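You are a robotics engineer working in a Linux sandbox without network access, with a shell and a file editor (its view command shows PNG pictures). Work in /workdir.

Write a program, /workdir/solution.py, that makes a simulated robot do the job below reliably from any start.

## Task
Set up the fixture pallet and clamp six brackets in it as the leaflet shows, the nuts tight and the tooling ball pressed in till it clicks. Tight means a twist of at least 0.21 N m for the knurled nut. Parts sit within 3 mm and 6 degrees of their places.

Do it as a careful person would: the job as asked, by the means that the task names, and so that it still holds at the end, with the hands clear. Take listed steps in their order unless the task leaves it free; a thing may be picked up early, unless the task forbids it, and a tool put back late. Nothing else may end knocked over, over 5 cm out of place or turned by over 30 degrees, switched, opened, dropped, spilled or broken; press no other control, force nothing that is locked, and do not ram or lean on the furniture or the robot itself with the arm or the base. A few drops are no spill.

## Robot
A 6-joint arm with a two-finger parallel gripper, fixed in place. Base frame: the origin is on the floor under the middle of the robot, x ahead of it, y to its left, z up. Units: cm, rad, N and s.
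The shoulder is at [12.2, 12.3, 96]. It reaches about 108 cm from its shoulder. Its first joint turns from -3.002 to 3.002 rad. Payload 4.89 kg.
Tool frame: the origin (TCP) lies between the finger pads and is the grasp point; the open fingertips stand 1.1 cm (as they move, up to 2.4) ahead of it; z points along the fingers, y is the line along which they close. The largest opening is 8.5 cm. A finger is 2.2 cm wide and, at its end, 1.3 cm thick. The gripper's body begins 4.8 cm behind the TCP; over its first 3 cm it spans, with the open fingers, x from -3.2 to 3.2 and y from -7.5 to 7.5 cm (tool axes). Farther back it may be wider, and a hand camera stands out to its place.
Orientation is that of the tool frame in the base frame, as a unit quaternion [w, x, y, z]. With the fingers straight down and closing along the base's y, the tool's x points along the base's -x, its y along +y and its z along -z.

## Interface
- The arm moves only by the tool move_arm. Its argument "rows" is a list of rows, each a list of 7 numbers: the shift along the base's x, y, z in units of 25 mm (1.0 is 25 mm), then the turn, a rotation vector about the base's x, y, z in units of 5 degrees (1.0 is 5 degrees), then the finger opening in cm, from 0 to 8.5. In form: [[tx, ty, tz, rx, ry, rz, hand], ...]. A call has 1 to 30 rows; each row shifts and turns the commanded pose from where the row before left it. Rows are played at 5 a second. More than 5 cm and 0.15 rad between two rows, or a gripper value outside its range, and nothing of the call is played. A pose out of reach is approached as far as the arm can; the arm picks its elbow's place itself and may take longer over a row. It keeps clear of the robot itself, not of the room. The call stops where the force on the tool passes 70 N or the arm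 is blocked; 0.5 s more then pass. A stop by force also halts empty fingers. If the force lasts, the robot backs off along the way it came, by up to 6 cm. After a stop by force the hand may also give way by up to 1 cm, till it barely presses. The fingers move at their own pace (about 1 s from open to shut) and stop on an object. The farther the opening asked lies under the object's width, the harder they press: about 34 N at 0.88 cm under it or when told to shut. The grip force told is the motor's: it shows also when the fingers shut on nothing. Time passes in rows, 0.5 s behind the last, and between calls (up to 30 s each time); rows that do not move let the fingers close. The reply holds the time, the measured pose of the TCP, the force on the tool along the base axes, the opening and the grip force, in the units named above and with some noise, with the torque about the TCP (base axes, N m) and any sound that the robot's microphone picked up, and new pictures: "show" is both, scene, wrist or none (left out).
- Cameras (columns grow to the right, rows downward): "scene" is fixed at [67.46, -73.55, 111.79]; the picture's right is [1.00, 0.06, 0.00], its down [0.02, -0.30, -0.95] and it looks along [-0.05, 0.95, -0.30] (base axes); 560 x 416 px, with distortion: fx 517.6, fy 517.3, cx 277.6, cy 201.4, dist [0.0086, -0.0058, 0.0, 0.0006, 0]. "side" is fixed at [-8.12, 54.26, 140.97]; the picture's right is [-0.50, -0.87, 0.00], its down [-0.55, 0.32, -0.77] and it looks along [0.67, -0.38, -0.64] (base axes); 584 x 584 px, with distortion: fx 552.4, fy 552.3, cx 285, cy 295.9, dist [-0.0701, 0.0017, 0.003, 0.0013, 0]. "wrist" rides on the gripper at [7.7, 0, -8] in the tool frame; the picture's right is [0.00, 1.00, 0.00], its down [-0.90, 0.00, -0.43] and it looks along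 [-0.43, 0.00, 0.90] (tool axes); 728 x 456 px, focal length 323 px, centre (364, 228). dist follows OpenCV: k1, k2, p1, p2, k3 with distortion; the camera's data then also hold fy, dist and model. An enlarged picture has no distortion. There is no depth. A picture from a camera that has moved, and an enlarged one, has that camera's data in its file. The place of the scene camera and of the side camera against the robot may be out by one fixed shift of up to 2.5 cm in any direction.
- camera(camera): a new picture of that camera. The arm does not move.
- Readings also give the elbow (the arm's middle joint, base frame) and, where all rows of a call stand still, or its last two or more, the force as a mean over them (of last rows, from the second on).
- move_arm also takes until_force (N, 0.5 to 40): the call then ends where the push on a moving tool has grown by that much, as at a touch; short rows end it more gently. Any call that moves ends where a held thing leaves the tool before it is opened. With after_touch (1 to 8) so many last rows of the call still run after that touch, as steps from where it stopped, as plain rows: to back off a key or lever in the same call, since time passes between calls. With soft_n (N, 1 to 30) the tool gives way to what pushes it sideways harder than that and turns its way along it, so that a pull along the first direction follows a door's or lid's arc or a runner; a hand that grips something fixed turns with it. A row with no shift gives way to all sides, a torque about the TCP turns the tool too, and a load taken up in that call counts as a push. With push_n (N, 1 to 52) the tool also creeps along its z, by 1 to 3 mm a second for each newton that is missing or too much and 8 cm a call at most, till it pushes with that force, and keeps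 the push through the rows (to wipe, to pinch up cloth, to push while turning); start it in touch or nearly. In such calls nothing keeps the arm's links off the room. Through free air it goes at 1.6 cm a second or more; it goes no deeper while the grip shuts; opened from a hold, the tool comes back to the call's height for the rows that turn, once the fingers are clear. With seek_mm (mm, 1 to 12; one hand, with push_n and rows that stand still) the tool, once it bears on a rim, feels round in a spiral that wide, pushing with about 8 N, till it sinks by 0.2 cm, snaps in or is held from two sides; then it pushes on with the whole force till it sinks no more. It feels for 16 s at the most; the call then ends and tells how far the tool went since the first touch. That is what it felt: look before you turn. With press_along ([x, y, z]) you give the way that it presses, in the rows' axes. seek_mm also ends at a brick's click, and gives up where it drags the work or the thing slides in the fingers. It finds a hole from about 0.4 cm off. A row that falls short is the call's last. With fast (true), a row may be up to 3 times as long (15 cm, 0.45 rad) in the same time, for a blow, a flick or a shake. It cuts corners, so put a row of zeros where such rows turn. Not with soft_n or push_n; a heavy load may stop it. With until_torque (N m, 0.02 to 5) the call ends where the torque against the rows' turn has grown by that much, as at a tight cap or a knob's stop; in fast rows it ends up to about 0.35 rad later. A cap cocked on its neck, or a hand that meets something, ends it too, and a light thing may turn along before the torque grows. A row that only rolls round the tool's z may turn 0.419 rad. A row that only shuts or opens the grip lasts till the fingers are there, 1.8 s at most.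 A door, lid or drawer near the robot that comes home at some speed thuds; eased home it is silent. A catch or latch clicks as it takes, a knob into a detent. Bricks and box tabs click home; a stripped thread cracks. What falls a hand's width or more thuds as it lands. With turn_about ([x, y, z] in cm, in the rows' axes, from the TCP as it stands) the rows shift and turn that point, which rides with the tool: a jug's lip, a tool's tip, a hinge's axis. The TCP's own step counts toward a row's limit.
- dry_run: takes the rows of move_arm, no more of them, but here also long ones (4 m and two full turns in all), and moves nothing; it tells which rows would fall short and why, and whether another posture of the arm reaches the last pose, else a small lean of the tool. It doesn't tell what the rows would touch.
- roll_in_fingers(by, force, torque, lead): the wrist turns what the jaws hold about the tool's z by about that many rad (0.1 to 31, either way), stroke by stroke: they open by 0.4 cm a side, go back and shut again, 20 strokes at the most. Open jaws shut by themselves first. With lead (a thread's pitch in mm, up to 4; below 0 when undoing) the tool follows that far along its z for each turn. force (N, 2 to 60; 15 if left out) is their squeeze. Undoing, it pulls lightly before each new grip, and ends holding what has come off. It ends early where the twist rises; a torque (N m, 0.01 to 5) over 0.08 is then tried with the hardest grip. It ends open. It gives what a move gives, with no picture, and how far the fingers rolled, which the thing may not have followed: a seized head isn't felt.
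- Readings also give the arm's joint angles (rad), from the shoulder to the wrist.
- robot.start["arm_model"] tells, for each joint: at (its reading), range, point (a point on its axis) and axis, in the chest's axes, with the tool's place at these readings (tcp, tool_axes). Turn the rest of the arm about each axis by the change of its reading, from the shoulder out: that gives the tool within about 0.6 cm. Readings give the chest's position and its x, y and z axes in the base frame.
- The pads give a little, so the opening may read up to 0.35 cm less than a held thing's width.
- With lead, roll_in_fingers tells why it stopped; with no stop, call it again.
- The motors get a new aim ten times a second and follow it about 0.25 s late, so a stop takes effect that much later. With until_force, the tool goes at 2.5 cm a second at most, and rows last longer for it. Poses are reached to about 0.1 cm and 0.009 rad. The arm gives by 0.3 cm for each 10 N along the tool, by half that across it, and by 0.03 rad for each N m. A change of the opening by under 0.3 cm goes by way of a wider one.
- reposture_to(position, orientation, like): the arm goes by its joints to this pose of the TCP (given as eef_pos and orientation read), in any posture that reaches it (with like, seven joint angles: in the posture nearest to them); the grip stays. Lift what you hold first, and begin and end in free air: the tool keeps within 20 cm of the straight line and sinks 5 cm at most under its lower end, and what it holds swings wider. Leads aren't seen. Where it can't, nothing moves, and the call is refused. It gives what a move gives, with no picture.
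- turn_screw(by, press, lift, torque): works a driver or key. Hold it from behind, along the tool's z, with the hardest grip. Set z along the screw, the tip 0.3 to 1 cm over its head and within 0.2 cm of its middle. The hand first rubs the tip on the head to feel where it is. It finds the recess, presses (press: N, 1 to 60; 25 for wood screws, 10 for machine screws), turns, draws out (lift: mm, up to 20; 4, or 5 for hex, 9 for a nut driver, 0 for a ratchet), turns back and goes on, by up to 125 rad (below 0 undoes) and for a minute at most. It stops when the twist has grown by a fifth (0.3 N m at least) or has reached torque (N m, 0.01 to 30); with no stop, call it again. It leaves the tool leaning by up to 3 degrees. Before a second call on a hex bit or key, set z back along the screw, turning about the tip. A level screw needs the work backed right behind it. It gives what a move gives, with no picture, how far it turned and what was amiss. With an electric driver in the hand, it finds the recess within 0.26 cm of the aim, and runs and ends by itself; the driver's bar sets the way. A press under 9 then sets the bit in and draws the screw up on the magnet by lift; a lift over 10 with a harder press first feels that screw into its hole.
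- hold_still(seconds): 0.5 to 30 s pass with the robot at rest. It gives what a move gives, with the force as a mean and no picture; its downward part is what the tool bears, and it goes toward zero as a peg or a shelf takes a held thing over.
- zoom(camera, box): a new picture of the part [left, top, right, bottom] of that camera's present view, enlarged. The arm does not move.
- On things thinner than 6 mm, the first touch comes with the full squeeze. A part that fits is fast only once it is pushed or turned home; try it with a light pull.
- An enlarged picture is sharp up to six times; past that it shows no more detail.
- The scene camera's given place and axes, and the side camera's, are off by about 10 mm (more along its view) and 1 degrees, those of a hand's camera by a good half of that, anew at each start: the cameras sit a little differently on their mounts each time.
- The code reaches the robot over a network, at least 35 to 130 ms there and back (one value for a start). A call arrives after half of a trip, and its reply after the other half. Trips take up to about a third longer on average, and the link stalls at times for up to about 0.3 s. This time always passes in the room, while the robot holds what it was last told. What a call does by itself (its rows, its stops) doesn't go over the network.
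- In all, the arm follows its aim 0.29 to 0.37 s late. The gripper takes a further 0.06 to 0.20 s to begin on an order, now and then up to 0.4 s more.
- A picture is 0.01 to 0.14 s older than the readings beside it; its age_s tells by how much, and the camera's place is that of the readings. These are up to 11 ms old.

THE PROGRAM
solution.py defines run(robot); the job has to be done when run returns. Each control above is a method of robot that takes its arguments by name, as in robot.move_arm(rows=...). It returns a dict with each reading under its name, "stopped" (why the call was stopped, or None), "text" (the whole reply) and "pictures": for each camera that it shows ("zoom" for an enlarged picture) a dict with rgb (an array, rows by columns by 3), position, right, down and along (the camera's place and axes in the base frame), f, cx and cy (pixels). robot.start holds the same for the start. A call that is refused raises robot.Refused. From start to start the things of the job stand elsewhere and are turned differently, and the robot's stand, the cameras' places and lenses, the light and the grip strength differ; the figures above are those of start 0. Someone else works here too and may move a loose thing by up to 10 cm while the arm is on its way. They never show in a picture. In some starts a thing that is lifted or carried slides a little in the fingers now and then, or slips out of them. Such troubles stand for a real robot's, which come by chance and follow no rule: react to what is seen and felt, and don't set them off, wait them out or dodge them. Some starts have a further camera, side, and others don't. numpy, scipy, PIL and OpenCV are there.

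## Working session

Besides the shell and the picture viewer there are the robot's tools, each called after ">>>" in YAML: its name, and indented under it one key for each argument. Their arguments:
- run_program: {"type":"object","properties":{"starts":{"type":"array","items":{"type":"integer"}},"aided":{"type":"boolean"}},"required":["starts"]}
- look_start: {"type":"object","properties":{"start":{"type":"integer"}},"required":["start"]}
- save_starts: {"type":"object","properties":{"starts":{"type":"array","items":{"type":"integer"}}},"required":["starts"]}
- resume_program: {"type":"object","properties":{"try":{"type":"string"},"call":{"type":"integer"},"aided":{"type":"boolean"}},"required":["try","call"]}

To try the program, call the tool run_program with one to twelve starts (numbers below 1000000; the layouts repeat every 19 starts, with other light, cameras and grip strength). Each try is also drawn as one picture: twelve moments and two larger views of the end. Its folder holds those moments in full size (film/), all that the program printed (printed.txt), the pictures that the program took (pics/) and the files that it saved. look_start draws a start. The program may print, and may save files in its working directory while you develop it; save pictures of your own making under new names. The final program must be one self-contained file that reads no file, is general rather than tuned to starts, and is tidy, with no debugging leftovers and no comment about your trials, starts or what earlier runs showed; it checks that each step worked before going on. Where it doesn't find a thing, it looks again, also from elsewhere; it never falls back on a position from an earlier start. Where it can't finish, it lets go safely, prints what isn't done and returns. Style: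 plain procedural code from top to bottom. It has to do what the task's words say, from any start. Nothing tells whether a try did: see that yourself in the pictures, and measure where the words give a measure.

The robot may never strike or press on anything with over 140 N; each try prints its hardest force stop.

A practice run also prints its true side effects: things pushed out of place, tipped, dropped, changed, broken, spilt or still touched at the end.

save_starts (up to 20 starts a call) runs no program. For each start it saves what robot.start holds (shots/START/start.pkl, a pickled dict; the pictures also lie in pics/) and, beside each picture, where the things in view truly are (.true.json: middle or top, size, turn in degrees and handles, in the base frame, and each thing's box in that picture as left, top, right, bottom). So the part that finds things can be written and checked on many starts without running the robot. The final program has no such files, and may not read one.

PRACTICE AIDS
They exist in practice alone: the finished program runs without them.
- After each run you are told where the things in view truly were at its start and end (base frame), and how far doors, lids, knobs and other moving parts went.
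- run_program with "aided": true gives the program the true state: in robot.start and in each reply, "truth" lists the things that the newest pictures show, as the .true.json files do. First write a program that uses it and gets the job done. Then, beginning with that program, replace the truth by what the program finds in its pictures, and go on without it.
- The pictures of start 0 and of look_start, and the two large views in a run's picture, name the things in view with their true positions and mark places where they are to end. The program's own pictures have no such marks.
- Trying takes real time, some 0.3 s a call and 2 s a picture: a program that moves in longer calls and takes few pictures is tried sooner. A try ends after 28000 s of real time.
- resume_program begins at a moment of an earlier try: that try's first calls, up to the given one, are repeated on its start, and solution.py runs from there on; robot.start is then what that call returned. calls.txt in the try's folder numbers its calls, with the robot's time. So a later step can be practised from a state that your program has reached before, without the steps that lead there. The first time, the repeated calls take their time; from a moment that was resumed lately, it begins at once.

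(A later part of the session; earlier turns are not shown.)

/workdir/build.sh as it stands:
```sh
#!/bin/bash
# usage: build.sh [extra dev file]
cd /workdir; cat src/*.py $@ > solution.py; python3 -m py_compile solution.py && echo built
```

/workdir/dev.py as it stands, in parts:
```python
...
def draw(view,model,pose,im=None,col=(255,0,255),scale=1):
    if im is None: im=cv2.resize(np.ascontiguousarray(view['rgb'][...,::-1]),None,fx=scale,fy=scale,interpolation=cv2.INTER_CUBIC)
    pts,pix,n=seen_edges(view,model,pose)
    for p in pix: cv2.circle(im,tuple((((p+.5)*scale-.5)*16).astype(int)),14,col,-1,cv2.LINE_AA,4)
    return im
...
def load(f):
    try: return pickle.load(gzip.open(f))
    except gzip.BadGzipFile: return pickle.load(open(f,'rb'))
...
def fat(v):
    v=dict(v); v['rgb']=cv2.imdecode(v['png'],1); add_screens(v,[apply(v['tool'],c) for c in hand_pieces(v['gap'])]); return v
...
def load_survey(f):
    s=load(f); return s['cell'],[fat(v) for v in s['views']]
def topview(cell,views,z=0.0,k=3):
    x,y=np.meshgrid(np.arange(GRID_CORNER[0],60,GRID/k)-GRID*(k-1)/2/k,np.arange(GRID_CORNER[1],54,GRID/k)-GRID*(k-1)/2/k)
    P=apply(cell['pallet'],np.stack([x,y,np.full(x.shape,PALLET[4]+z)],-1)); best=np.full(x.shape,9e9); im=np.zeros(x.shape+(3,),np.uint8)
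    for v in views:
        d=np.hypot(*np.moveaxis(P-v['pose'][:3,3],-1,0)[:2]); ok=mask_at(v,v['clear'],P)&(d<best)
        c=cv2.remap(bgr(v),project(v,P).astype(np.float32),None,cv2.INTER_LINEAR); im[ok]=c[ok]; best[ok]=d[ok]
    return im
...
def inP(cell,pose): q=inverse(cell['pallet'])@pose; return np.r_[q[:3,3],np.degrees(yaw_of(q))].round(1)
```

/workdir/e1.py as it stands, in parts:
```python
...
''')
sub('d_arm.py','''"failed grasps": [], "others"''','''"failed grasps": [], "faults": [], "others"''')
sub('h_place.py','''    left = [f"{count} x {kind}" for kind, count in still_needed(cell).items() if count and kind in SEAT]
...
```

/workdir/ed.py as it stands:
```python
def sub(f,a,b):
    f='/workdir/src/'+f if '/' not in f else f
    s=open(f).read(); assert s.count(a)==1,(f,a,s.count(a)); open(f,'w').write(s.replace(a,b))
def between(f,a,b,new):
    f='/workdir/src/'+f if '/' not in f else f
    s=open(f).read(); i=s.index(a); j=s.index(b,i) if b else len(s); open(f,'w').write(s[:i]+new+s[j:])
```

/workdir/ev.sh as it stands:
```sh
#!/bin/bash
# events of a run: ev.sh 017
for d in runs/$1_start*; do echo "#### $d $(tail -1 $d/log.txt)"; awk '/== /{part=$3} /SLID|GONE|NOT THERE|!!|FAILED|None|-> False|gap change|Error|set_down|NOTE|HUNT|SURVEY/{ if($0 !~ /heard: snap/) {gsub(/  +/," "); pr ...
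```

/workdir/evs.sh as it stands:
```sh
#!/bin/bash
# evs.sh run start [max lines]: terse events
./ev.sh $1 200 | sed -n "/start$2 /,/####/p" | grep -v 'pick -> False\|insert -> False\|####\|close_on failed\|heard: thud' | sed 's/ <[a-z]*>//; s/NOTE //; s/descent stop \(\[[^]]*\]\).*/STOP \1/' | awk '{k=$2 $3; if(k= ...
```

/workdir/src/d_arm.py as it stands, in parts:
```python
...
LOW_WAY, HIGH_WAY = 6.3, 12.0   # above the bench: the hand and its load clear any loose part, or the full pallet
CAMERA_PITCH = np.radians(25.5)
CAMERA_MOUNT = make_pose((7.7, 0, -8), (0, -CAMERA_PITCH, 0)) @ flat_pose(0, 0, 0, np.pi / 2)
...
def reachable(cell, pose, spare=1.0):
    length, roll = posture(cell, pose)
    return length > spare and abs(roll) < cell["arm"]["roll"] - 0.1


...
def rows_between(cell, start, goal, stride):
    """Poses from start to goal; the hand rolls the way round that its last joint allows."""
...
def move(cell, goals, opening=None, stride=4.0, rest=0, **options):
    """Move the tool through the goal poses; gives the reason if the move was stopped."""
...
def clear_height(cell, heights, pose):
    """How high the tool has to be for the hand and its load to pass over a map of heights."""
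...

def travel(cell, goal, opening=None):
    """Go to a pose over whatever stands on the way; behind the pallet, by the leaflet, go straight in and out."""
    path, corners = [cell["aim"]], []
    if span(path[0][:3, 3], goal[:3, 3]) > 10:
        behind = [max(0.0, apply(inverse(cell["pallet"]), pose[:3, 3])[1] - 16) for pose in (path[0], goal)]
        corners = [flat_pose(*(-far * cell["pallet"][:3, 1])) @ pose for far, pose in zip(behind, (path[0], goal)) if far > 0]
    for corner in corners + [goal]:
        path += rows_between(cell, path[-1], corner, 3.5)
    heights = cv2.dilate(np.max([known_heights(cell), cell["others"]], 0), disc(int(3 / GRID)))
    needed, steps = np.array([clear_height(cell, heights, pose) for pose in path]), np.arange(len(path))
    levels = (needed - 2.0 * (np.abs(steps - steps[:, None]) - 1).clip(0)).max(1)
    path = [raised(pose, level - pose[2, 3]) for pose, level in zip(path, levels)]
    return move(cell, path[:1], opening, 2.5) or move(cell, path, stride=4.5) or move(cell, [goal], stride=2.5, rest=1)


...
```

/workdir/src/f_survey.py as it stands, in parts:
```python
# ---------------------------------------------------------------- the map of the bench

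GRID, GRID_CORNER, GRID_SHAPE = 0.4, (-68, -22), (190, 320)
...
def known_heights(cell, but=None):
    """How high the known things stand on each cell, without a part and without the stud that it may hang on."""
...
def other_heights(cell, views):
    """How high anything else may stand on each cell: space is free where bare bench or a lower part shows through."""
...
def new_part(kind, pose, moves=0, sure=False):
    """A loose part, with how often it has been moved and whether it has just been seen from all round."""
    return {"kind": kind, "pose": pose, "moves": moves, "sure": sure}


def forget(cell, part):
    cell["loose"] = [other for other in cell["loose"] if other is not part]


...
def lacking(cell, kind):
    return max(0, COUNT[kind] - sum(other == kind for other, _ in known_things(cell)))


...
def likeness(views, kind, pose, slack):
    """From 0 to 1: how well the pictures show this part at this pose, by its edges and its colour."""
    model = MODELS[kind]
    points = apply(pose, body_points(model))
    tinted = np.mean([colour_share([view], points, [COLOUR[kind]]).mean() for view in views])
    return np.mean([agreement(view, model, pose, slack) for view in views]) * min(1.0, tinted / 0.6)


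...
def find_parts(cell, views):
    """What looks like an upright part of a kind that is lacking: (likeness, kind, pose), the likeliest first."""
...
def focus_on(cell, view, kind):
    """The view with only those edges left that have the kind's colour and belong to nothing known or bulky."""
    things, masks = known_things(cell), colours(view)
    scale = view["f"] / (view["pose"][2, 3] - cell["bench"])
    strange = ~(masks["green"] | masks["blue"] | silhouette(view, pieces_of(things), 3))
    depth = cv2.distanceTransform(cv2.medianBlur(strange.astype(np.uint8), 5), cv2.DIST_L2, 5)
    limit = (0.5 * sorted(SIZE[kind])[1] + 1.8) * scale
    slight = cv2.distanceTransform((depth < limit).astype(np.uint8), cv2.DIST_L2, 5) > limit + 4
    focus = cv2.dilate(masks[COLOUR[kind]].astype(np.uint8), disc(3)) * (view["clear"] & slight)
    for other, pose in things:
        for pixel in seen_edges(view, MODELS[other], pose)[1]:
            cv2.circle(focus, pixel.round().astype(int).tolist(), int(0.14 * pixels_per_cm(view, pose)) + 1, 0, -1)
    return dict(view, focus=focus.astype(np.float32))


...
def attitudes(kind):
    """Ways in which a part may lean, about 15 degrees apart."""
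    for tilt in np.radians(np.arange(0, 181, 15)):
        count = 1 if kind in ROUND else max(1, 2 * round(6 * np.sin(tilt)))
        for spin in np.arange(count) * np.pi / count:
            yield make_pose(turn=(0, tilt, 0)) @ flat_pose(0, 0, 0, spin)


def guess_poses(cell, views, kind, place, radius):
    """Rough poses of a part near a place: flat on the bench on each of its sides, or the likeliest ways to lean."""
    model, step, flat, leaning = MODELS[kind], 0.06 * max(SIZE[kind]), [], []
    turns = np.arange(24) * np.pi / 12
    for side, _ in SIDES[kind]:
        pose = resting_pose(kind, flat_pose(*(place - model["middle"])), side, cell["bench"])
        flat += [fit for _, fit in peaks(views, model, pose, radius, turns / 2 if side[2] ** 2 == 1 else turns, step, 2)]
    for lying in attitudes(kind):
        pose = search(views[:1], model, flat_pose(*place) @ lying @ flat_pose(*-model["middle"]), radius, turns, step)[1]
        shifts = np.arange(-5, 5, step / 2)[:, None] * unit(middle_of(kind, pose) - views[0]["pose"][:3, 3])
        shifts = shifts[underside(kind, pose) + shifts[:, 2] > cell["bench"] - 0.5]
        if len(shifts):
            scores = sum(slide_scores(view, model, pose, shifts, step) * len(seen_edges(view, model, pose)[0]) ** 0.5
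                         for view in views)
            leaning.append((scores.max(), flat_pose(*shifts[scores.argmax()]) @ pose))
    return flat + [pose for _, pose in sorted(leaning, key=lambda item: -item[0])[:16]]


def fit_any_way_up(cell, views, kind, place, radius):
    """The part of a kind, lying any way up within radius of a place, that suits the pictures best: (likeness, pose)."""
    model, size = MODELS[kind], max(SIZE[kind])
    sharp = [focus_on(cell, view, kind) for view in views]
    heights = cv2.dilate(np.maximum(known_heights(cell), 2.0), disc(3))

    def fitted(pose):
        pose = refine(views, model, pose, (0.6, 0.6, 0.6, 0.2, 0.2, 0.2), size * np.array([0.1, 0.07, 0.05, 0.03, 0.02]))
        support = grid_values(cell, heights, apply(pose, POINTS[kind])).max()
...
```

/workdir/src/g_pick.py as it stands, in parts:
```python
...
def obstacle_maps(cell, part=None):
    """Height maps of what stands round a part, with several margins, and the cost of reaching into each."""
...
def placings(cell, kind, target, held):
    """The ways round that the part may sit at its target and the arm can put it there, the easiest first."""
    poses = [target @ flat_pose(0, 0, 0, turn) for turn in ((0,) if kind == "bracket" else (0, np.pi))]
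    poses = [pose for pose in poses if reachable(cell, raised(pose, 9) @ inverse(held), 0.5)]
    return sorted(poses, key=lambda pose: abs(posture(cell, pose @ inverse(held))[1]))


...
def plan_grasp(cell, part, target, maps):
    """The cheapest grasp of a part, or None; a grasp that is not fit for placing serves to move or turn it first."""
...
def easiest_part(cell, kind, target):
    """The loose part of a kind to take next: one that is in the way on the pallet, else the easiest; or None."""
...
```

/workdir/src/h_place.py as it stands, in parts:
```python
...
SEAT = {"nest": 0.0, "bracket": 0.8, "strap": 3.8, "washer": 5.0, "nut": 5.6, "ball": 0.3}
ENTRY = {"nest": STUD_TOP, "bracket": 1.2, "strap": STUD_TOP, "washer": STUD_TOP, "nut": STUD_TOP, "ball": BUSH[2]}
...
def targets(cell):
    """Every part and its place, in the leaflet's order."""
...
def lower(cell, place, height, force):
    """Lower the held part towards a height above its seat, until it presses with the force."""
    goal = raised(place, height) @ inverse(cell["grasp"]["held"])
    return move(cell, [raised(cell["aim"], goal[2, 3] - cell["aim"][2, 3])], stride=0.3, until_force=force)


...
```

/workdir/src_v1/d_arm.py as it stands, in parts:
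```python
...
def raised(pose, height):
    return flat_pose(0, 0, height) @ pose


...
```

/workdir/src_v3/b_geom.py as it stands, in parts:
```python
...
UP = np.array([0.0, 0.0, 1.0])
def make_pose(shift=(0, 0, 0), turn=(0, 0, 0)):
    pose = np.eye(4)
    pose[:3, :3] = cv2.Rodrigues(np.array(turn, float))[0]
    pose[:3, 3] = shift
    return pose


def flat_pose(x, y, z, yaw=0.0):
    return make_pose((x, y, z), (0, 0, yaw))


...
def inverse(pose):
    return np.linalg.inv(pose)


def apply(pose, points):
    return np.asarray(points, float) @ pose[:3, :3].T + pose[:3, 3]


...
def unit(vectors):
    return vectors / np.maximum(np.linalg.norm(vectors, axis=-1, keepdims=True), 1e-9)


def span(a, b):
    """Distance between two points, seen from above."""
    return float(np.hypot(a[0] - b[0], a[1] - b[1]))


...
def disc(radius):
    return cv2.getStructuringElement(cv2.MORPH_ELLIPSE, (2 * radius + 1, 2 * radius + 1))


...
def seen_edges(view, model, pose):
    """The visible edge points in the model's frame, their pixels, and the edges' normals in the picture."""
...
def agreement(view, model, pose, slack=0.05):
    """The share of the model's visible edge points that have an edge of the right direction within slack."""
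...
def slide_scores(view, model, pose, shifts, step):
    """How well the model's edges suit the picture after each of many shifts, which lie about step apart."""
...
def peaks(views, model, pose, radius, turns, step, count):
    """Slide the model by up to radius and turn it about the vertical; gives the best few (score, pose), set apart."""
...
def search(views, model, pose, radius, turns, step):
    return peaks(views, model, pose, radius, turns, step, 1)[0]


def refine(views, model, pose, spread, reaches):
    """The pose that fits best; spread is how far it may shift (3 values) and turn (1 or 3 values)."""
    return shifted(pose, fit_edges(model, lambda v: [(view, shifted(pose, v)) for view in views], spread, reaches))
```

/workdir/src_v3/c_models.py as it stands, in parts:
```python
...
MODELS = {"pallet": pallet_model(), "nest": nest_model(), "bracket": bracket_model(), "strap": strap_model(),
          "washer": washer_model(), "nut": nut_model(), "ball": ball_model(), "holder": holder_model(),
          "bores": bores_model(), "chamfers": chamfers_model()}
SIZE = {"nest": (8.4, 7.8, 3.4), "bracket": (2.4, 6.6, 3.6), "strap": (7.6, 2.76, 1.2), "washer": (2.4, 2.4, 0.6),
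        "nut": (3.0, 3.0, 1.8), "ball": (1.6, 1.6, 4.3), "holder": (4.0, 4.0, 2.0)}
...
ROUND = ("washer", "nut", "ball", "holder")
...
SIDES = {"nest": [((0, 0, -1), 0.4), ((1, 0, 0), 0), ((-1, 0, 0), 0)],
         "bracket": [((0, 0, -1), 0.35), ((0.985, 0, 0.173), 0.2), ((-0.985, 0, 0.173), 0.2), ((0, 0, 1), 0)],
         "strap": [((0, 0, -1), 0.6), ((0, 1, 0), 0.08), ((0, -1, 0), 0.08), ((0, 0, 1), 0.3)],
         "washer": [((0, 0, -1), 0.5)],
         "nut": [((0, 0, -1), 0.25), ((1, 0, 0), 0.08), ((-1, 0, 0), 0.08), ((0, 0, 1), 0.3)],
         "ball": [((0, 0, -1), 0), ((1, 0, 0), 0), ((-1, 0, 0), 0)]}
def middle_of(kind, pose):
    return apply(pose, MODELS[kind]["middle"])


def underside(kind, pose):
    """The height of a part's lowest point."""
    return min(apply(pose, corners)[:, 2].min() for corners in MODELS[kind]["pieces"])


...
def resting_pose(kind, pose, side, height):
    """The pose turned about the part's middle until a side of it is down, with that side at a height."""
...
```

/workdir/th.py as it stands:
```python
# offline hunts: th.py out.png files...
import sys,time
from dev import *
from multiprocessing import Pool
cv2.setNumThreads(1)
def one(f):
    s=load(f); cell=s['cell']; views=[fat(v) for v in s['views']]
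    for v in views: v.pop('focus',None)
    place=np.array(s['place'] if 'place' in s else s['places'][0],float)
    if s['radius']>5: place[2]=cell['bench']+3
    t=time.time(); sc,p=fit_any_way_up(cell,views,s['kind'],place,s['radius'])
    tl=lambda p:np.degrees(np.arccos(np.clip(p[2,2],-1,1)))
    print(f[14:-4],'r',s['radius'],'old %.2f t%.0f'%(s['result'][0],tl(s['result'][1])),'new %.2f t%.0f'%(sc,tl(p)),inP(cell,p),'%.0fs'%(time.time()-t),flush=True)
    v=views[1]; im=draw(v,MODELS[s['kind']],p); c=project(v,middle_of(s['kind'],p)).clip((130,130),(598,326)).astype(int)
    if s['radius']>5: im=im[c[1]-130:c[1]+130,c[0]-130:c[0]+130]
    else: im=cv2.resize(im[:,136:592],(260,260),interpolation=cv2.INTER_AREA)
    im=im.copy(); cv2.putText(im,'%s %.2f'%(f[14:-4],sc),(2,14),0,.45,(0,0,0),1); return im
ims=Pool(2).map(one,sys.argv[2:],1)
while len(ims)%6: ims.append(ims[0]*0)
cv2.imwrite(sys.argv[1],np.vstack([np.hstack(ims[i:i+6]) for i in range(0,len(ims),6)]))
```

View /workdir/m.png

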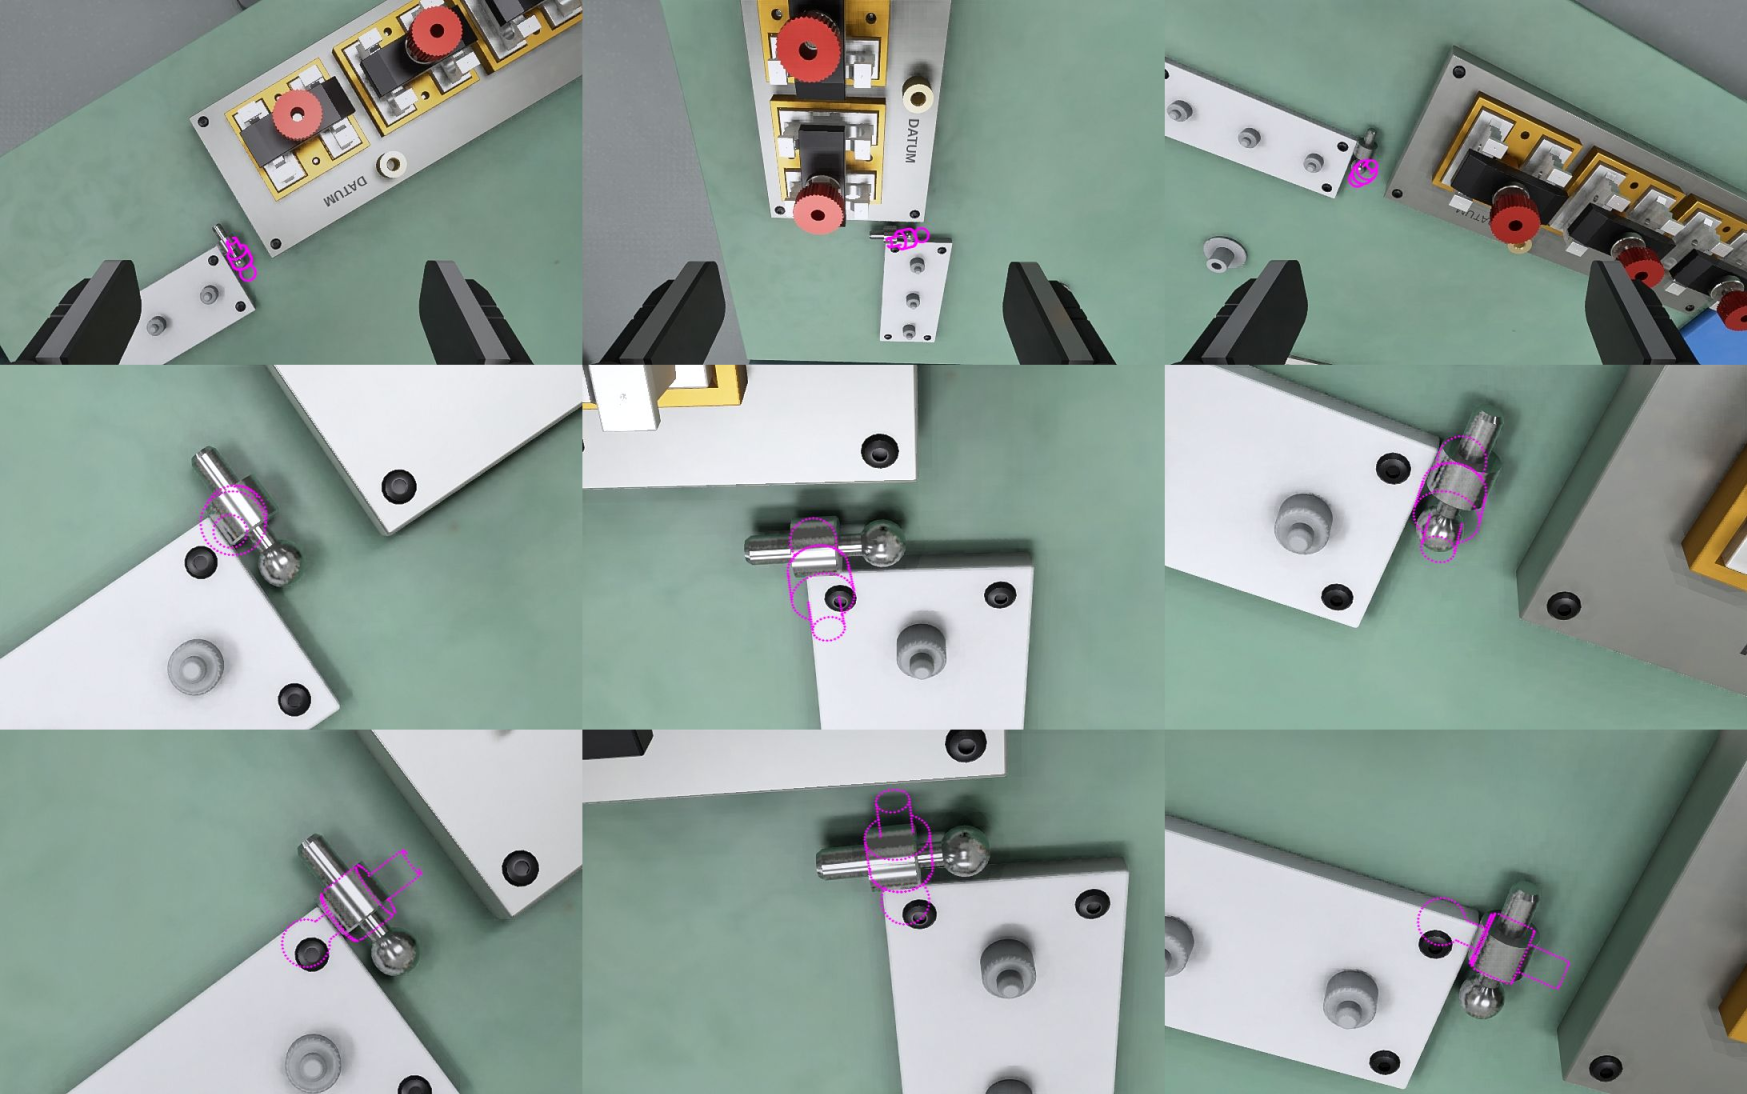

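```bash
cd /workdir && cat > t30.py <<'EOF'
from dev import *
s=load('runs/021_start11/h0679_ball.pkl'); cell=s['cell']; views=[fat(v) for v in s['views']]; kind='ball'; model=MODELS[kind]
for v in views: v.pop('focus',None)
sharp=[focus_on(cell,v,kind) for v in views]
best=(0,None)
for yaw in np.radians([80,90,100]):
  for x in (18.4,18.8,19.2):
    for y in (2,2.5,3,3.5):
        p=cell['pallet']@flat_pose(x,y,-1.4,yaw)@make_pose(turn=(0,np.pi/2,0))
        p=refine(views,model,p,(.6,.6,.3,.1,.1,.1),(.4,.3,.2,.1)); sc=likeness(views,kind,p,.07)
        if sc>best[0]: best=(sc,p)
p=best[1]; print(best[0],inP(cell,p),likeness(sharp,kind,p,.07),[agreement(v,model,p,.07) for v in views],[agreement(v,model,p,.07) for v in sharp], 'place',inP(cell,flat_pose(*s['place'])),'middle',inP(cell,flat_pose(*middle_of(kind,p))))
for g in guess_poses(cell,sharp,kind,s['place'],2)[:8]: print(inP(cell,flat_pose(*middle_of(kind,g))),np.degrees(np.arccos(g[2,2])).round(),inP(cell,g)[3])
print([slide_scores(v,model,p,np.zeros((1,3)),.26) for v in sharp])
ims=[]
for v in sharp:
    im=draw(v,model,p); im[v['focus']==0]//=2; ims.append(im[60:400,180:560])
cv2.imwrite('m.png',np.hstack(ims))
EOF
rm -f m.png; python3 t30.py
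```

```text
0.7991647521654764 [ 19.3   3.1  -1.4 112.2] 0.7981071670850118 [0.7391266226768494, 0.7968291640281677, 0.8615384697914124] [0.7359538674354553, 0.7968291640281677, 0.8615384697914124] place [20.7  4.3 -1.3 44.9] middle [19.2  5.3 -1.4 44.9]
[21.1  5.4  0.  44.9] 0.0 89.9
[19.6  5.4  0.  44.9] 0.0 82.4
[19.6  5.8 -1.4 44.9] 90.0 89.9
[19.6  4.7 -1.4 44.9] 90.0 119.9
[19.4  4.9 -1.4 44.9] 90.0 119.9
[19.2  5.8 -1.4 44.9] 90.0 -135.1
[19.4  5.6 -1.5 44.9] 105.0 -45.1
[19.1  5.2 -0.7 44.9] 45.0 -105.1
[array([0.098], dtype=float32), array([0.143], dtype=float32), array([0.197], dtype=float32)]
```

View /workdir/m.png

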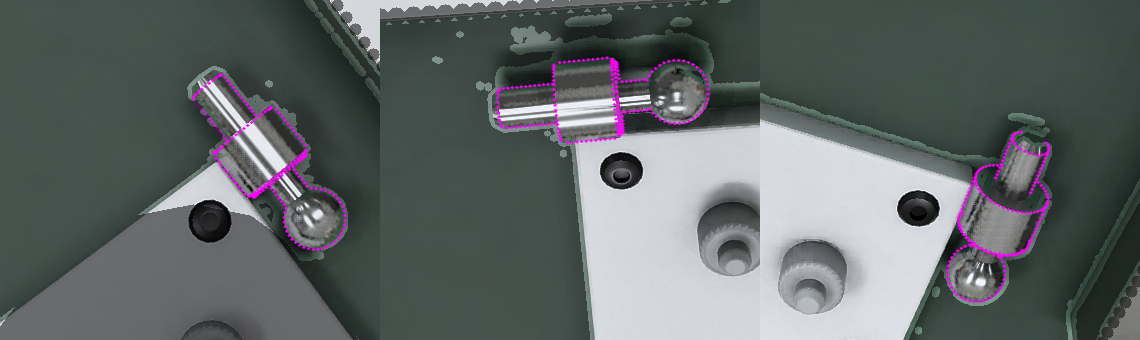

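```bash
cd /workdir && for r in 020 021; do for s in runs/${r}_start*; do grep "HUNT ball" $s/log.txt | head -7 | awk -v s=${s:5} '{n=sprintf("%04d",$1); f="runs/" s "/h" n "_ball.pkl"; ex=(system("test -f " f)==0); $2="";$3=""; print s, ex?"Y":"-", $0}'; done; done | cut -c1-90; ls runs/019*/h*ball.pkl | wc -l
```

```text
020_start41 Y 541   r 12 0.20 [8.5 3.4 0.2 y-158 t93] 16s
020_start41 Y 550   r 2 0.20 [8.1 3.2 -0.5 y171 t88] 11s
020_start41 Y 589   r 12 0.11 [-24.7 51.8 -2.2 y-105 t78] 13s
020_start41 Y 598   r 12 0.24 [-64.9 36.9 -1.2 y-168 t97] 13s
020_start41 Y 609   r 12 0.09 [-59.9 14.1 -2.1 y67 t3] 10s
020_start41 Y 640   r 12 0.33 [27.0 38.9 0.4 y-150 t130] 12s
020_start41 Y 650   r 2 0.65 [25.4 41.1 -1.6 y-3 t87] 5s
020_start44 Y 631   r 12 0.27 [4.7 5.9 3.2 y-15 t172] 11s
020_start44 Y 640   r 2 0.50 [4.9 5.9 4.2 y135 t174] 7s
020_start44 Y 670   r 12 0.20 [8.9 8.9 -1.3 y-76 t88] 12s
020_start44 Y 705   r 12 0.24 [-29.1 32.8 -1.9 y175 t86] 10s
020_start44 Y 715   r 2 0.29 [-30.7 33.9 -0.4 y90 t117] 5s
020_start44 Y 725   r 12 0.10 [-30.7 47.6 -1.8 y86 t84] 9s
020_start44 Y 734   r 12 0.32 [-48.9 2.0 1.6 y-150 t164] 11s
021_start1 Y 677   r 12 0.47 [20.6 18.8 -1.6 y80 t90] 16s
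021_start1 Y 686   r 2 0.78 [17.0 17.7 -1.4 y44 t90] 10s
021_start11 Y 621   r 12 0.22 [18.3 4.7 0.6 y-106 t120] 34s
021_start11 Y 630   r 2 0.39 [19.6 5.4 1.7 y134 t169] 7s
021_start11 Y 670   r 12 0.23 [20.8 2.1 -1.3 y86 t91] 25s
021_start11 Y 679   r 2 0.39 [17.3 5.1 -1.1 y176 t104] 19s
021_start11 Y 689   r 12 0.34 [-48.6 0.3 0.3 y90 t79] 14s
021_start11 Y 698   r 2 0.37 [-48.6 2.3 -1.5 y103 t5] 9s
021_start11 Y 709   r 12 0.19 [-68.5 9.3 -1.4 y-3 t101] 23s
021_start3 Y 591   r 12 0.64 [40.0 16.7 -1.5 y-176 t88] 10s
021_start3 Y 600   r 2 0.83 [40.1 16.7 -1.5 y10 t88] 4s
021_start4 Y 617   r 12 0.72 [23.9 13.0 -2.2 y180] 51s
021_start4 Y 626   r 2 0.81 [23.9 13.0 -2.2 y-149] 3s
021_start6 Y 704   r 12 0.73 [37.3 10.3 -2.2 y-150] 19s
021_start6 Y 714   r 2 0.83 [37.3 10.3 -2.2 y31] 5s
0ls: cannot access 'runs/019*/h*ball.pkl': No such file or directory
```

```bash
cd /workdir && cat > balls.txt <<'EOF'
runs/020_start41/h0640_ball.pkl
runs/020_start41/h0650_ball.pkl
runs/020_start44/h0631_ball.pkl
runs/020_start44/h0640_ball.pkl
runs/020_start44/h0882_ball.pkl
runs/020_start44/h0892_ball.pkl
runs/021_start1/h0677_ball.pkl
runs/021_start11/h0621_ball.pkl
runs/021_start11/h0630_ball.pkl
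runs/021_start11/h0670_ball.pkl
runs/021_start11/h0679_ball.pkl
runs/021_start3/h0591_ball.pkl
runs/021_start11/h0689_ball.pkl
runs/021_start11/h0698_ball.pkl
EOF
cp src/f_survey.py tmp/f0.py; for st in 0.13; do cp tmp/f0.py src/f_survey.py; sed -i "s/MODELS\[kind\], 0.06 \* max(SIZE\[kind\]), \[\], \[\]/MODELS[kind], $st, [], []/" src/f_survey.py; python3 th.py m.png $(cat balls.txt) | sort; done; cp tmp/f0.py src/f_survey.py
```

```text
1/h0677_ball r 12 old 0.47 t90 new 0.46 t89 [ 20.6  18.8  -1.7 109. ] 69s
11/h0621_ball r 12 old 0.22 t120 new 0.58 t88 [19.3  3.1 -1.6 92.6] 52s
11/h0630_ball r 2 old 0.39 t169 new 0.78 t90 [ 19.3   3.1  -1.5 -44.8] 7s
11/h0670_ball r 12 old 0.23 t91 new 0.59 t89 [ 19.3   3.1  -1.5 -85.6] 44s
11/h0679_ball r 2 old 0.39 t104 new 0.81 t90 [ 19.3   3.1  -1.4 -34.6] 5s
11/h0689_ball r 12 old 0.34 t79 new 0.35 t81 [-48.7   0.3   0.4  90.6] 43s
11/h0698_ball r 2 old 0.37 t5 new 0.41 t83 [-48.5   0.5   0.2 161.1] 9s
3/h0591_ball r 12 old 0.64 t88 new 0.64 t88 [ 40.   16.7  -1.5 178.8] 45s
41/h0640_ball r 12 old 0.33 t130 new 0.39 t88 [ 25.4  41.1  -1.6 -11.9] 49s
41/h0650_ball r 2 old 0.65 t87 new 0.80 t90 [25.4 41.3 -1.5 19.3] 6s
44/h0631_ball r 12 old 0.27 t172 new 0.33 t177 [  4.7   6.    3.  164.9] 55s
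44/h0640_ball r 2 old 0.50 t174 new 0.61 t2 [   4.8    6.     0.3 -179.8] 10s
44/h0882_ball r 12 old 0.37 t92 new 0.37 t92 [ 6.6 29.9 -1.4 -8.5] 63s
44/h0892_ball r 2 old 0.60 t90 new 0.62 t90 [  6.5  29.8  -1.5 121.3] 10s
```

```bash
cd /workdir && for s in 1 3 6 7 9 10; do echo "## $s"; ./evs.sh 021 $s 60 100 | grep -v "gap change\|SLID\|r 12 0.[6-9]\|SURVEY [0-9][0-9]s"; done
```

```text
## 1
 71 SABOTAGE drop at [11.7 11.5 7.9 y45]
 90 HUNT nest r 2 0.91 [16.9 18.0 -1.7 y6 t7] 19s
 165 SABOTAGE drop at [-24.7 -3.8 8.1 y45]
 184 HUNT bracket r 2 1.00 [-31.3 -4.9 -1.4 y-49 t7] 26s
 266 set_down at [-28.0 3.6 -2.2 y84] lean -0 1s
 326 set_down at [-39.2 29.2 -2.2 y116] lean 20 1s
   (+2 more)
 580 SABOTAGE drop at [30.3 30.5 6.8 y45]
 599 HUNT nut r 2 0.75 [31.2 24.6 -0.4 y15 t180] 6s
 608 set_down at [11.6 20.9 -0.7 y-103 t90] lean -47 7s
   (+1 more)
 667 SABOTAGE drop at [11.3 8.4 7.9 y45]
 677 HUNT ball r 12 0.47 [20.6 18.8 -1.6 y80 t90] 16s
 686 HUNT ball r 2 0.78 [17.0 17.7 -1.4 y44 t90] 10s
 696 set_down at [9.8 18.4 -1.4 y-175 t90] lean -1 22s
## 3
 113 set_down at [0.8 19.6 -2.2 y101] lean 29 2s
 165 SABOTAGE drop at [-14.7 -9.0 7.9 y45]
 188 HUNT bracket r 2 0.98 [-15.3 -8.9 -2.2 y77] 27s
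 321 set_down at [-16.8 22.8 -2.2 y90] lean 10 1s
   (+1 more)
 581 SABOTAGE drop at [37.2 19.1 8.1 y45]
 600 HUNT ball r 2 0.83 [40.1 16.7 -1.5 y10 t88] 4s
 610 set_down at [31.4 -3.4 -1.4 y164 t90] lean 28 39s
## 6
 75 SABOTAGE drop at [-1.4 5.4 11.8 y45]
 97 HUNT nest r 2 0.91 [3.1 11.8 -1.0 y-161 t14] 22s
 109 !! move_arm stopped in row 6: the held thing left the tool; the commanded pose is [] [45.06, 41
 119 HUNT nest r 12 0.23 [-3.7 8.0 4.9 y152 t73] 17s
 128 HUNT nest r 2 0.10 [-4.7 12.6 2.7 y30 t90] 18s
 169 SURVEY 1s
 169 lacking ['nest'] NOTE
 187 HUNT nest r 2 0.81 [-1.7 12.1 1.6 y-164 t90] 30s
 197 set_down at [-7.2 19.6 -2.2 y-104] lean 47 1s
 199 !! move_arm stopped in row 17: the held thing left the tool; the commanded pose is [] [59.93, 5
 218 HUNT nest r 2 0.93 [-4.0 13.9 -2.3 y83] 16s
 262 SABOTAGE drop at [-15.2 7.9 7.8 y45]
 285 HUNT bracket r 2 1.01 [-19.3 9.0 -1.0 y107 t20] 21s
 476 SABOTAGE drop at [26.4 -1.0 6.6 y45]
 495 HUNT strap r 2 0.92 [30.1 -0.9 -2.3 y-136] 5s
 666 HUNT nut r 2 0.81 [28.2 27.8 -2.2 y90] 7s
 694 SABOTAGE drop at [37.3 10.3 4.6 y45]
 714 HUNT ball r 2 0.83 [37.3 10.3 -2.2 y31] 5s
## 7
 225 set_down at [-29.6 8.4 -2.2 y142] lean 20 1s
 229 !! move_arm stopped in row 2: the held thing left the tool; the commanded pose is [] [36.03, 54
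 229 SABOTAGE drop at [-29.6 8.4 4.3 y45]
 248 HUNT bracket r 2 1.02 [-29.4 9.5 -1.9 y144] 12s
 276 set_down at [-28.0 10.0 -2.2 y108] lean 10 0s
   (+1 more)
 440 SABOTAGE drop at [22.6 7.6 4.3 y45]
 450 HUNT washer r 12 0.31 [34.0 5.3 -2.0 y-155 t10] 46s
 460 HUNT washer r 2 0.31 [34.1 5.3 -1.3 y-108 t146] 6s
 579 SABOTAGE drop at [5.6 3.0 10.4 y45]
 605 HUNT nut r 2 0.68 [13.7 7.3 -0.0 y165] 7s
## 9
 69 SABOTAGE drop at [-23.2 24.5 8.0 y45]
 88 HUNT nest r 2 0.91 [-23.0 25.0 -2.2 y-19] 17s
 286 set_down at [-29.6 2.0 -2.2 y80] lean -0 1s
 392 SABOTAGE drop at [16.6 -1.9 9.5 y45]
 418 HUNT strap r 2 0.98 [19.8 -2.3 -1.0 y91 t179] 8s
 427 set_down at [24.5 -3.3 -0.8 y151 t90] lean 36 2s
   (+1 more)
 540 SABOTAGE drop at [9.6 -0.1 10.6 y45]
 567 HUNT washer r 2 0.86 [22.3 0.7 -1.6 y45 t179] 2s
 643 set_down at [20.0 24.4 -2.2 y48] lean 10 1s
## 10
 99 SABOTAGE drop at [11.2 15.7 7.9 y45]
 118 HUNT nest r 2 0.92 [11.1 16.0 -2.3 y64] 9s
 329 set_down at [18.4 16.4 -2.2 y-171] lean -29 0s
 332 SABOTAGE drop at [16.3 16.0 7.9 y45]
 351 HUNT strap r 2 0.92 [20.2 14.5 -2.2 y-143] 9s
 387 set_down at [-7.2 14.8 -2.2 y157] lean -10 1s
 512 SABOTAGE drop at [28.4 -1.9 6.6 y45]
 531 HUNT nut r 2 0.76 [28.3 -2.4 -2.3 y15 t1] 6s
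 580 set_down at [20.0 24.4 -2.2 y43] lean 20 7s
```

```bash
cd /workdir && cat > e3.py <<'EOF'
from ed import *
between('d_arm.py','def travel','# ----------------------------------------------------------------','''def route(cell, goal, heights, by_lane):
    """Poses that lead to above a goal, over whatever stands on the way.

    Behind the lane, by the leaflet, the way goes straight in and out; by_lane makes it do so in front of the lane too.
    """
    ends, corners = (cell["aim"], goal), []
    for pose in ends:
        behind = apply(inverse(cell["pallet"]), pose[:3, 3])[1] - LANE
        if span(cell["aim"][:3, 3], goal[:3, 3]) > 10 and (by_lane or behind > 0):
            lower_by = by_lane * (pose[2, 3] - min(end[2, 3] for end in ends))
            corners.append(flat_pose(*(-behind * cell["pallet"][:3, 1] - lower_by * UP)) @ pose)
    path = [cell["aim"]]
    for corner in corners + [goal]:
        path += rows_between(cell, path[-1], corner, 3.5)
    needed, steps = np.array([clear_height(cell, heights, pose) for pose in path]), np.arange(len(path))
    levels = (needed - 2.0 * (np.abs(steps - steps[:, None]) - 1).clip(0)).max(1)
    return [raised(pose, level - pose[2, 3]) for pose, level in zip(path, levels)]


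def travel(cell, goal, opening=None):
    """Go to a pose; a load is carried round by the lane behind the pallet where that keeps it lower."""
    heights = cv2.dilate(np.max([known_heights(cell), cell["others"]], 0), disc(int(3 / GRID)))
    path = route(cell, goal, heights, False)
    if cell["grasp"]:
        other = route(cell, goal, heights, True)
        lowest = min(pose[2, 3] for pose in path + other)
        costs = [sum((pose[2, 3] - lowest + 0.4) * span(pose[:3, 3], last[:3, 3]) for last, pose in zip(way, way[1:]))
                 for way in (path, other)]
        if costs[1] < costs[0] and all(reachable(cell, pose, 0.3) for pose in other):
            path = other
    return move(cell, path[:1], opening, 2.5) or move(cell, path, stride=4.5) or move(cell, [goal], stride=2.5, rest=1)


''')
sub('d_arm.py','''CAMERA_PITCH =''','''LANE = 16.0     # how far behind the studs the way between the pallet and the leaflet runs
CAMERA_PITCH =''')
between('f_survey.py','def guess_poses','def fit_any_way_up','''def guess_poses(cell, views, kind, place, radius):
    """Rough poses of a part near a place: flat on the bench on each of its sides, or the likeliest ways to lean."""
    model, flat, leaning = MODELS[kind], [], []
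    step, turns = 0.055 * np.sqrt(np.prod(sorted(SIZE[kind])[1:])), np.arange(24) * np.pi / 12
    for side, _ in SIDES[kind]:
        pose = resting_pose(kind, flat_pose(*(place - model["middle"])), side, cell["bench"])
        ways = turns if side[2] ** 2 < 1 else [0] if kind in ROUND else turns / 2
        flat += [fit for _, fit in peaks(views, model, pose, radius, ways, step, 3)]
    step = 0.06 * max(SIZE[kind]) if radius > 5 else step
    for lying in attitudes(kind):
        pose = search(views[:1], model, flat_pose(*place) @ lying @ flat_pose(*-model["middle"]), radius, turns, step)[1]
        shifts = np.arange(-5, 5, step / 2)[:, None] * unit(middle_of(kind, pose) - views[0]["pose"][:3, 3])
        shifts = shifts[underside(kind, pose) + shifts[:, 2] > cell["bench"] - 0.5]
        if len(shifts):
            scores = sum(slide_scores(view, model, pose, shifts, step) * len(seen_edges(view, model, pose)[0]) ** 0.5
                         for view in views)
            leaning.append((scores.max(), flat_pose(*shifts[scores.argmax()]) @ pose))
    return flat + [pose for _, pose in sorted(leaning, key=lambda item: -item[0])[:16]]


''')
EOF
python3 e3.py; awk '$1>=440 && $1<=490' runs/021_start7/log.txt | grep -v "lower\|held" | cut -c1-130; python3 th.py m.png $(head -12 balls.txt) runs/021_start7/h04[56]0_washer.pkl runs/021_start6/h01[12]*_nest.pkl runs/021_start7/h0605*.pkl runs/021_start9/h05*_washer.pkl | sort
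```

```text
 440    NOTE SABOTAGE drop at [22.6 7.6 4.3 y45]
 440      gap change 2.34 0.0 at [22.6 7.6 4.3 y-136 t180]
 440    pick -> False gap 0.0
 450    HUNT washer r 12 0.31 [34.0 5.3 -2.0 y-155 t10] 46s
 460    HUNT washer r 2 0.31 [34.1 5.3 -1.3 y-108 t146] 6s
 460 == washer [27.5 7.5 -0.5 y45] to [-9.6 0.0 5.0 y90] sim 811 real 1142
 464    look washer [27.5 7.5 -0.5 y45] 0.91 moved [ 0.02 -0.02 -0.07  0.  ]  
 480    seat washer [-0.    0.04 -0.05  0.    0.    0.  ] 0.92 
 480 == washer [32.6 7.5 -0.5 y45] to [-0.0 0.0 5.0 y90] sim 847 real 1168
 483    look washer [32.6 7.5 -0.5 y45] 0.87 moved [ 0.01 -0.01 -0.08  0.  ]  
1/h0677_ball r 12 old 0.47 t90 new 0.47 t90 [ 20.6  18.8  -1.6 123.2] 25s
11/h0621_ball r 12 old 0.22 t120 new 0.59 t88 [19.3  3.1 -1.6 90.8] 21s
11/h0630_ball r 2 old 0.39 t169 new 0.78 t90 [ 19.3   3.1  -1.5 -44.4] 5s
11/h0670_ball r 12 old 0.23 t91 new 0.60 t89 [ 19.3   3.   -1.5 179.2] 20s
11/h0679_ball r 2 old 0.39 t104 new 0.81 t90 [ 19.3   3.1  -1.4 -35.4] 5s
3/h0591_ball r 12 old 0.64 t88 new 0.64 t88 [ 40.   16.7  -1.5 178.7] 21s
41/h0640_ball r 12 old 0.33 t130 new 0.38 t88 [ 25.4  41.1  -1.6 167.9] 23s
41/h0650_ball r 2 old 0.65 t87 new 0.80 t90 [25.4 41.3 -1.5 17.2] 7s
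44/h0631_ball r 12 old 0.27 t172 new 0.36 t174 [  4.8   5.9   3.5 -14.9] 29s
44/h0640_ball r 2 old 0.50 t174 new 0.62 t3 [  4.8   6.    0.3 165.8] 12s
44/h0882_ball r 12 old 0.37 t92 new 0.36 t89 [   6.6   29.9   -1.6 -176.2] 27s
44/h0892_ball r 2 old 0.60 t90 new 0.62 t90 [  6.5  29.8  -1.5 -60.6] 13s
6/h0119_nest r 12 old 0.23 t73 new 0.21 t73 [  -4.2    7.8    5.  -156.6] 36s
6/h0128_nest r 2 old 0.10 t90 new 0.10 t90 [-5.2 12.2  4.4 29.5] 16s
7/h0450_washer r 12 old 0.31 t10 new 0.31 t169 [34.1  5.4 -1.4 45.3] 31s
7/h0460_washer r 2 old 0.31 t146 new 0.29 t148 [  34.     5.3   -1.3 -135.4] 5s
7/h0605_nut r 2 old 0.68 t1 new 0.68 t1 [ 13.7   7.3  -0.  179.6] 6s
9/h0558_washer r 12 old 0.72 t2 new 0.72 t178 [ 22.3   0.8  -1.8 179.8] 19s
9/h0567_washer r 2 old 0.86 t179 new 0.85 t179 [  22.3    0.7   -1.6 -105.1] 4s
```

```bash
cd /workdir && python3 - <<'EOF'
from ed import *
sub('f_survey.py','limit = (0.5 * sorted(SIZE[kind])[1] + 1.8) * scale','limit = max(4.2, 0.5 * sorted(SIZE[kind])[1] + 1.8) * scale')
EOF
python3 th.py m.png runs/021_start11/h06[237]*_ball.pkl runs/020_start44/h08[89]2_ball.pkl runs/021_start7/h04[56]0_washer.pkl runs/021_start9/h05*_washer.pkl runs/021_start11/h11[56]*.pkl runs/021_start11/h1016*.pkl | sort
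```

```text
11/h0621_ball r 12 old 0.22 t120 new 0.60 t88 [19.3  3.1 -1.6 90.8] 25s
11/h0630_ball r 2 old 0.39 t169 new 0.78 t90 [ 19.3   3.1  -1.5 -44.4] 8s
11/h0670_ball r 12 old 0.23 t91 new 0.60 t89 [ 19.3   3.   -1.5 179.2] 22s
11/h0679_ball r 2 old 0.39 t104 new 0.81 t90 [ 19.3   3.1  -1.4 -35.4] 4s
11/h1016_ball r 2 old 0.23 t91 new 0.29 t170 [  33.9    9.7    1.5 -150. ] 6s
11/h1153_ball r 12 old 0.23 t8 new 0.49 t90 [  19.3    3.1   -1.5 -101.5] 25s
11/h1162_ball r 2 old 0.39 t78 new 0.80 t90 [19.3  3.1 -1.4 98.5] 8s
44/h0882_ball r 12 old 0.37 t92 new 0.46 t89 [   6.6   29.9   -1.6 -176.2] 21s
44/h0892_ball r 2 old 0.60 t90 new 0.74 t90 [  6.5  29.8  -1.5 121.5] 8s
7/h0450_washer r 12 old 0.31 t10 new 0.68 t174 [  22.5    7.5    0.1 -151.1] 34s
7/h0460_washer r 2 old 0.31 t146 new 0.29 t148 [  34.     5.3   -1.3 -135.4] 5s
9/h0558_washer r 12 old 0.72 t2 new 0.72 t178 [ 22.3   0.8  -1.8 179.8] 32s
9/h0567_washer r 2 old 0.86 t179 new 0.85 t179 [  22.3    0.7   -1.6 -105.1] 3s
```

```bash
cd /workdir && grep -h -A2 "heard: snap" runs/021_start*/log.txt | grep "seat\|!!" | sed 's/move_arm stopped in row//; s/the force on the tool changed by as much as was ask//' | cut -c1-110 | grep seat; cat > t31.py <<'EOF'
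from dev import *
cell,views=load_survey('runs/021_start11/survey1.pkl'); cell['others']=other_heights(cell,views)
for s,k,p in find_parts(cell,views):
    if s>.5 and lacking(cell,k): cell['loose'].append(new_part(k,p))
cell['others']=other_heights(cell,views); T=targets(cell); im=topview(cell,views,0,3)
rec=[]
def move(cell,goals,*a,**k): rec.append(goals)
import dev; dev.move=move
for kind,target in T:
    part=easiest_part(cell,kind,target); 
    if part is None: print(kind,'none'); cell['placed'].append((kind,target)); continue
    g=plan_grasp(cell,part,target,obstacle_maps(cell,part)); forget(cell,part)
    if g['fit']:
        cell['grasp']=g; cell['aim']=raised(g['tool'],3); place=placings(cell,kind,target,g['held'])[0]; rec.clear()
        travel(cell,raised(place,ENTRY[kind]-SEAT[kind]+2.2)@inverse(g['held'])); path=rec[1]; cell['grasp']=None
        P=(np.array([inP(cell,p@g['held'])[:2] for p in path])-GRID_CORNER)/GRID*3
        cv2.polylines(im,[P.astype(np.int32)],False,{'nest':(0,128,255),'bracket':(255,255,255),'strap':(0,0,0),'washer':(255,0,0),'nut':(0,0,255),'ball':(255,0,255)}[kind],1)
        print(kind,len(path),' '.join('%.0f'%(underside(kind,p@g['held'])-cell['bench']) for p in path))
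    cell['placed'].append((kind,target))
cv2.imwrite('m.png',im[60:480,100:860])
EOF
rm -f m.png; python3 t31.py
```

```text
 590    seat ball [-0.03  0.02 -0.01  0.    0.    0.  ] 0.83 
 749    seat ball [ 0.02 -0.    0.1   0.    0.    0.  ] 0.83 
 629    seat ball [0.01 0.02 0.16 0.   0.   0.  ] 0.87 
 659    seat ball [ 0.03 -0.05  0.04  0.    0.   -0.  ] 0.87 
 648    seat ball [ 0.01  0.01  0.08  0.    0.   -0.  ] 0.83 
 593    seat ball [ 0.03 -0.03  0.05  0.    0.   -0.  ] 0.82 
 736    seat ball [ 0.01  0.    0.11  0.    0.   -0.  ] 0.81 
 660    seat ball [ 0.02 -0.03  0.04  0.    0.    0.  ] 0.83 
 694    seat ball [ 0.03 -0.04 -0.03  0.    0.   -0.  ] 0.83 
nest 11 6 6 6 6 6 6 8 10 10 11 11
nest 13 6 6 6 6 6 6 6 6 8 10 10 11 11
nest 19 6 6 6 6 6 6 6 6 6 6 6 6 6 6 8 10 10 11 11
bracket 12 6 6 6 6 6 6 6 6 8 10 10 10
bracket 23 6 6 6 6 6 6 6 6 6 7 9 9 9 10 10 10 10 10 10 10 10 10 10
bracket 31 6 6 6 6 6 6 6 6 6 6 6 6 6 6 6 6 6 6 6 6 6 6 6 6 6 6 7 9 10 10 10
bracket 24 8 8 8 8 6 6 6 6 6 6 6 6 6 6 6 6 6 6 6 7 9 10 10 10
strap 23 6 6 6 6 6 6 6 6 6 6 6 6 6 6 6 6 6 7 9 9 10 11 11
washer 19 7 7 7 7 7 7 7 7 7 7 7 7 7 7 7 9 11 11 11
washer 17 7 7 7 7 7 7 7 7 7 7 7 7 7 9 11 11 11
washer 9 7 7 7 8 8 10 11 11 11
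nut 21 6 6 6 6 6 6 6 6 6 6 6 6 6 6 6 6 8 10 10 11 11
nut 21 6 6 6 6 6 6 6 6 6 6 6 6 6 6 6 6 8 10 10 11 11
nut 7 6 6 8 10 10 11 11
ball 17 6 6 6 6 6 6 6 6 6 6 6 6 6 6 6 7 7
```

View /workdir/m.png

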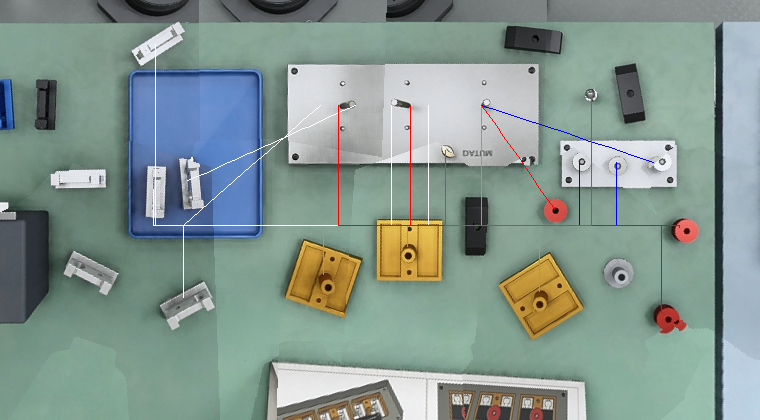

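```bash
cd /workdir && ./build.sh dev_log.py
```

```text
built
```

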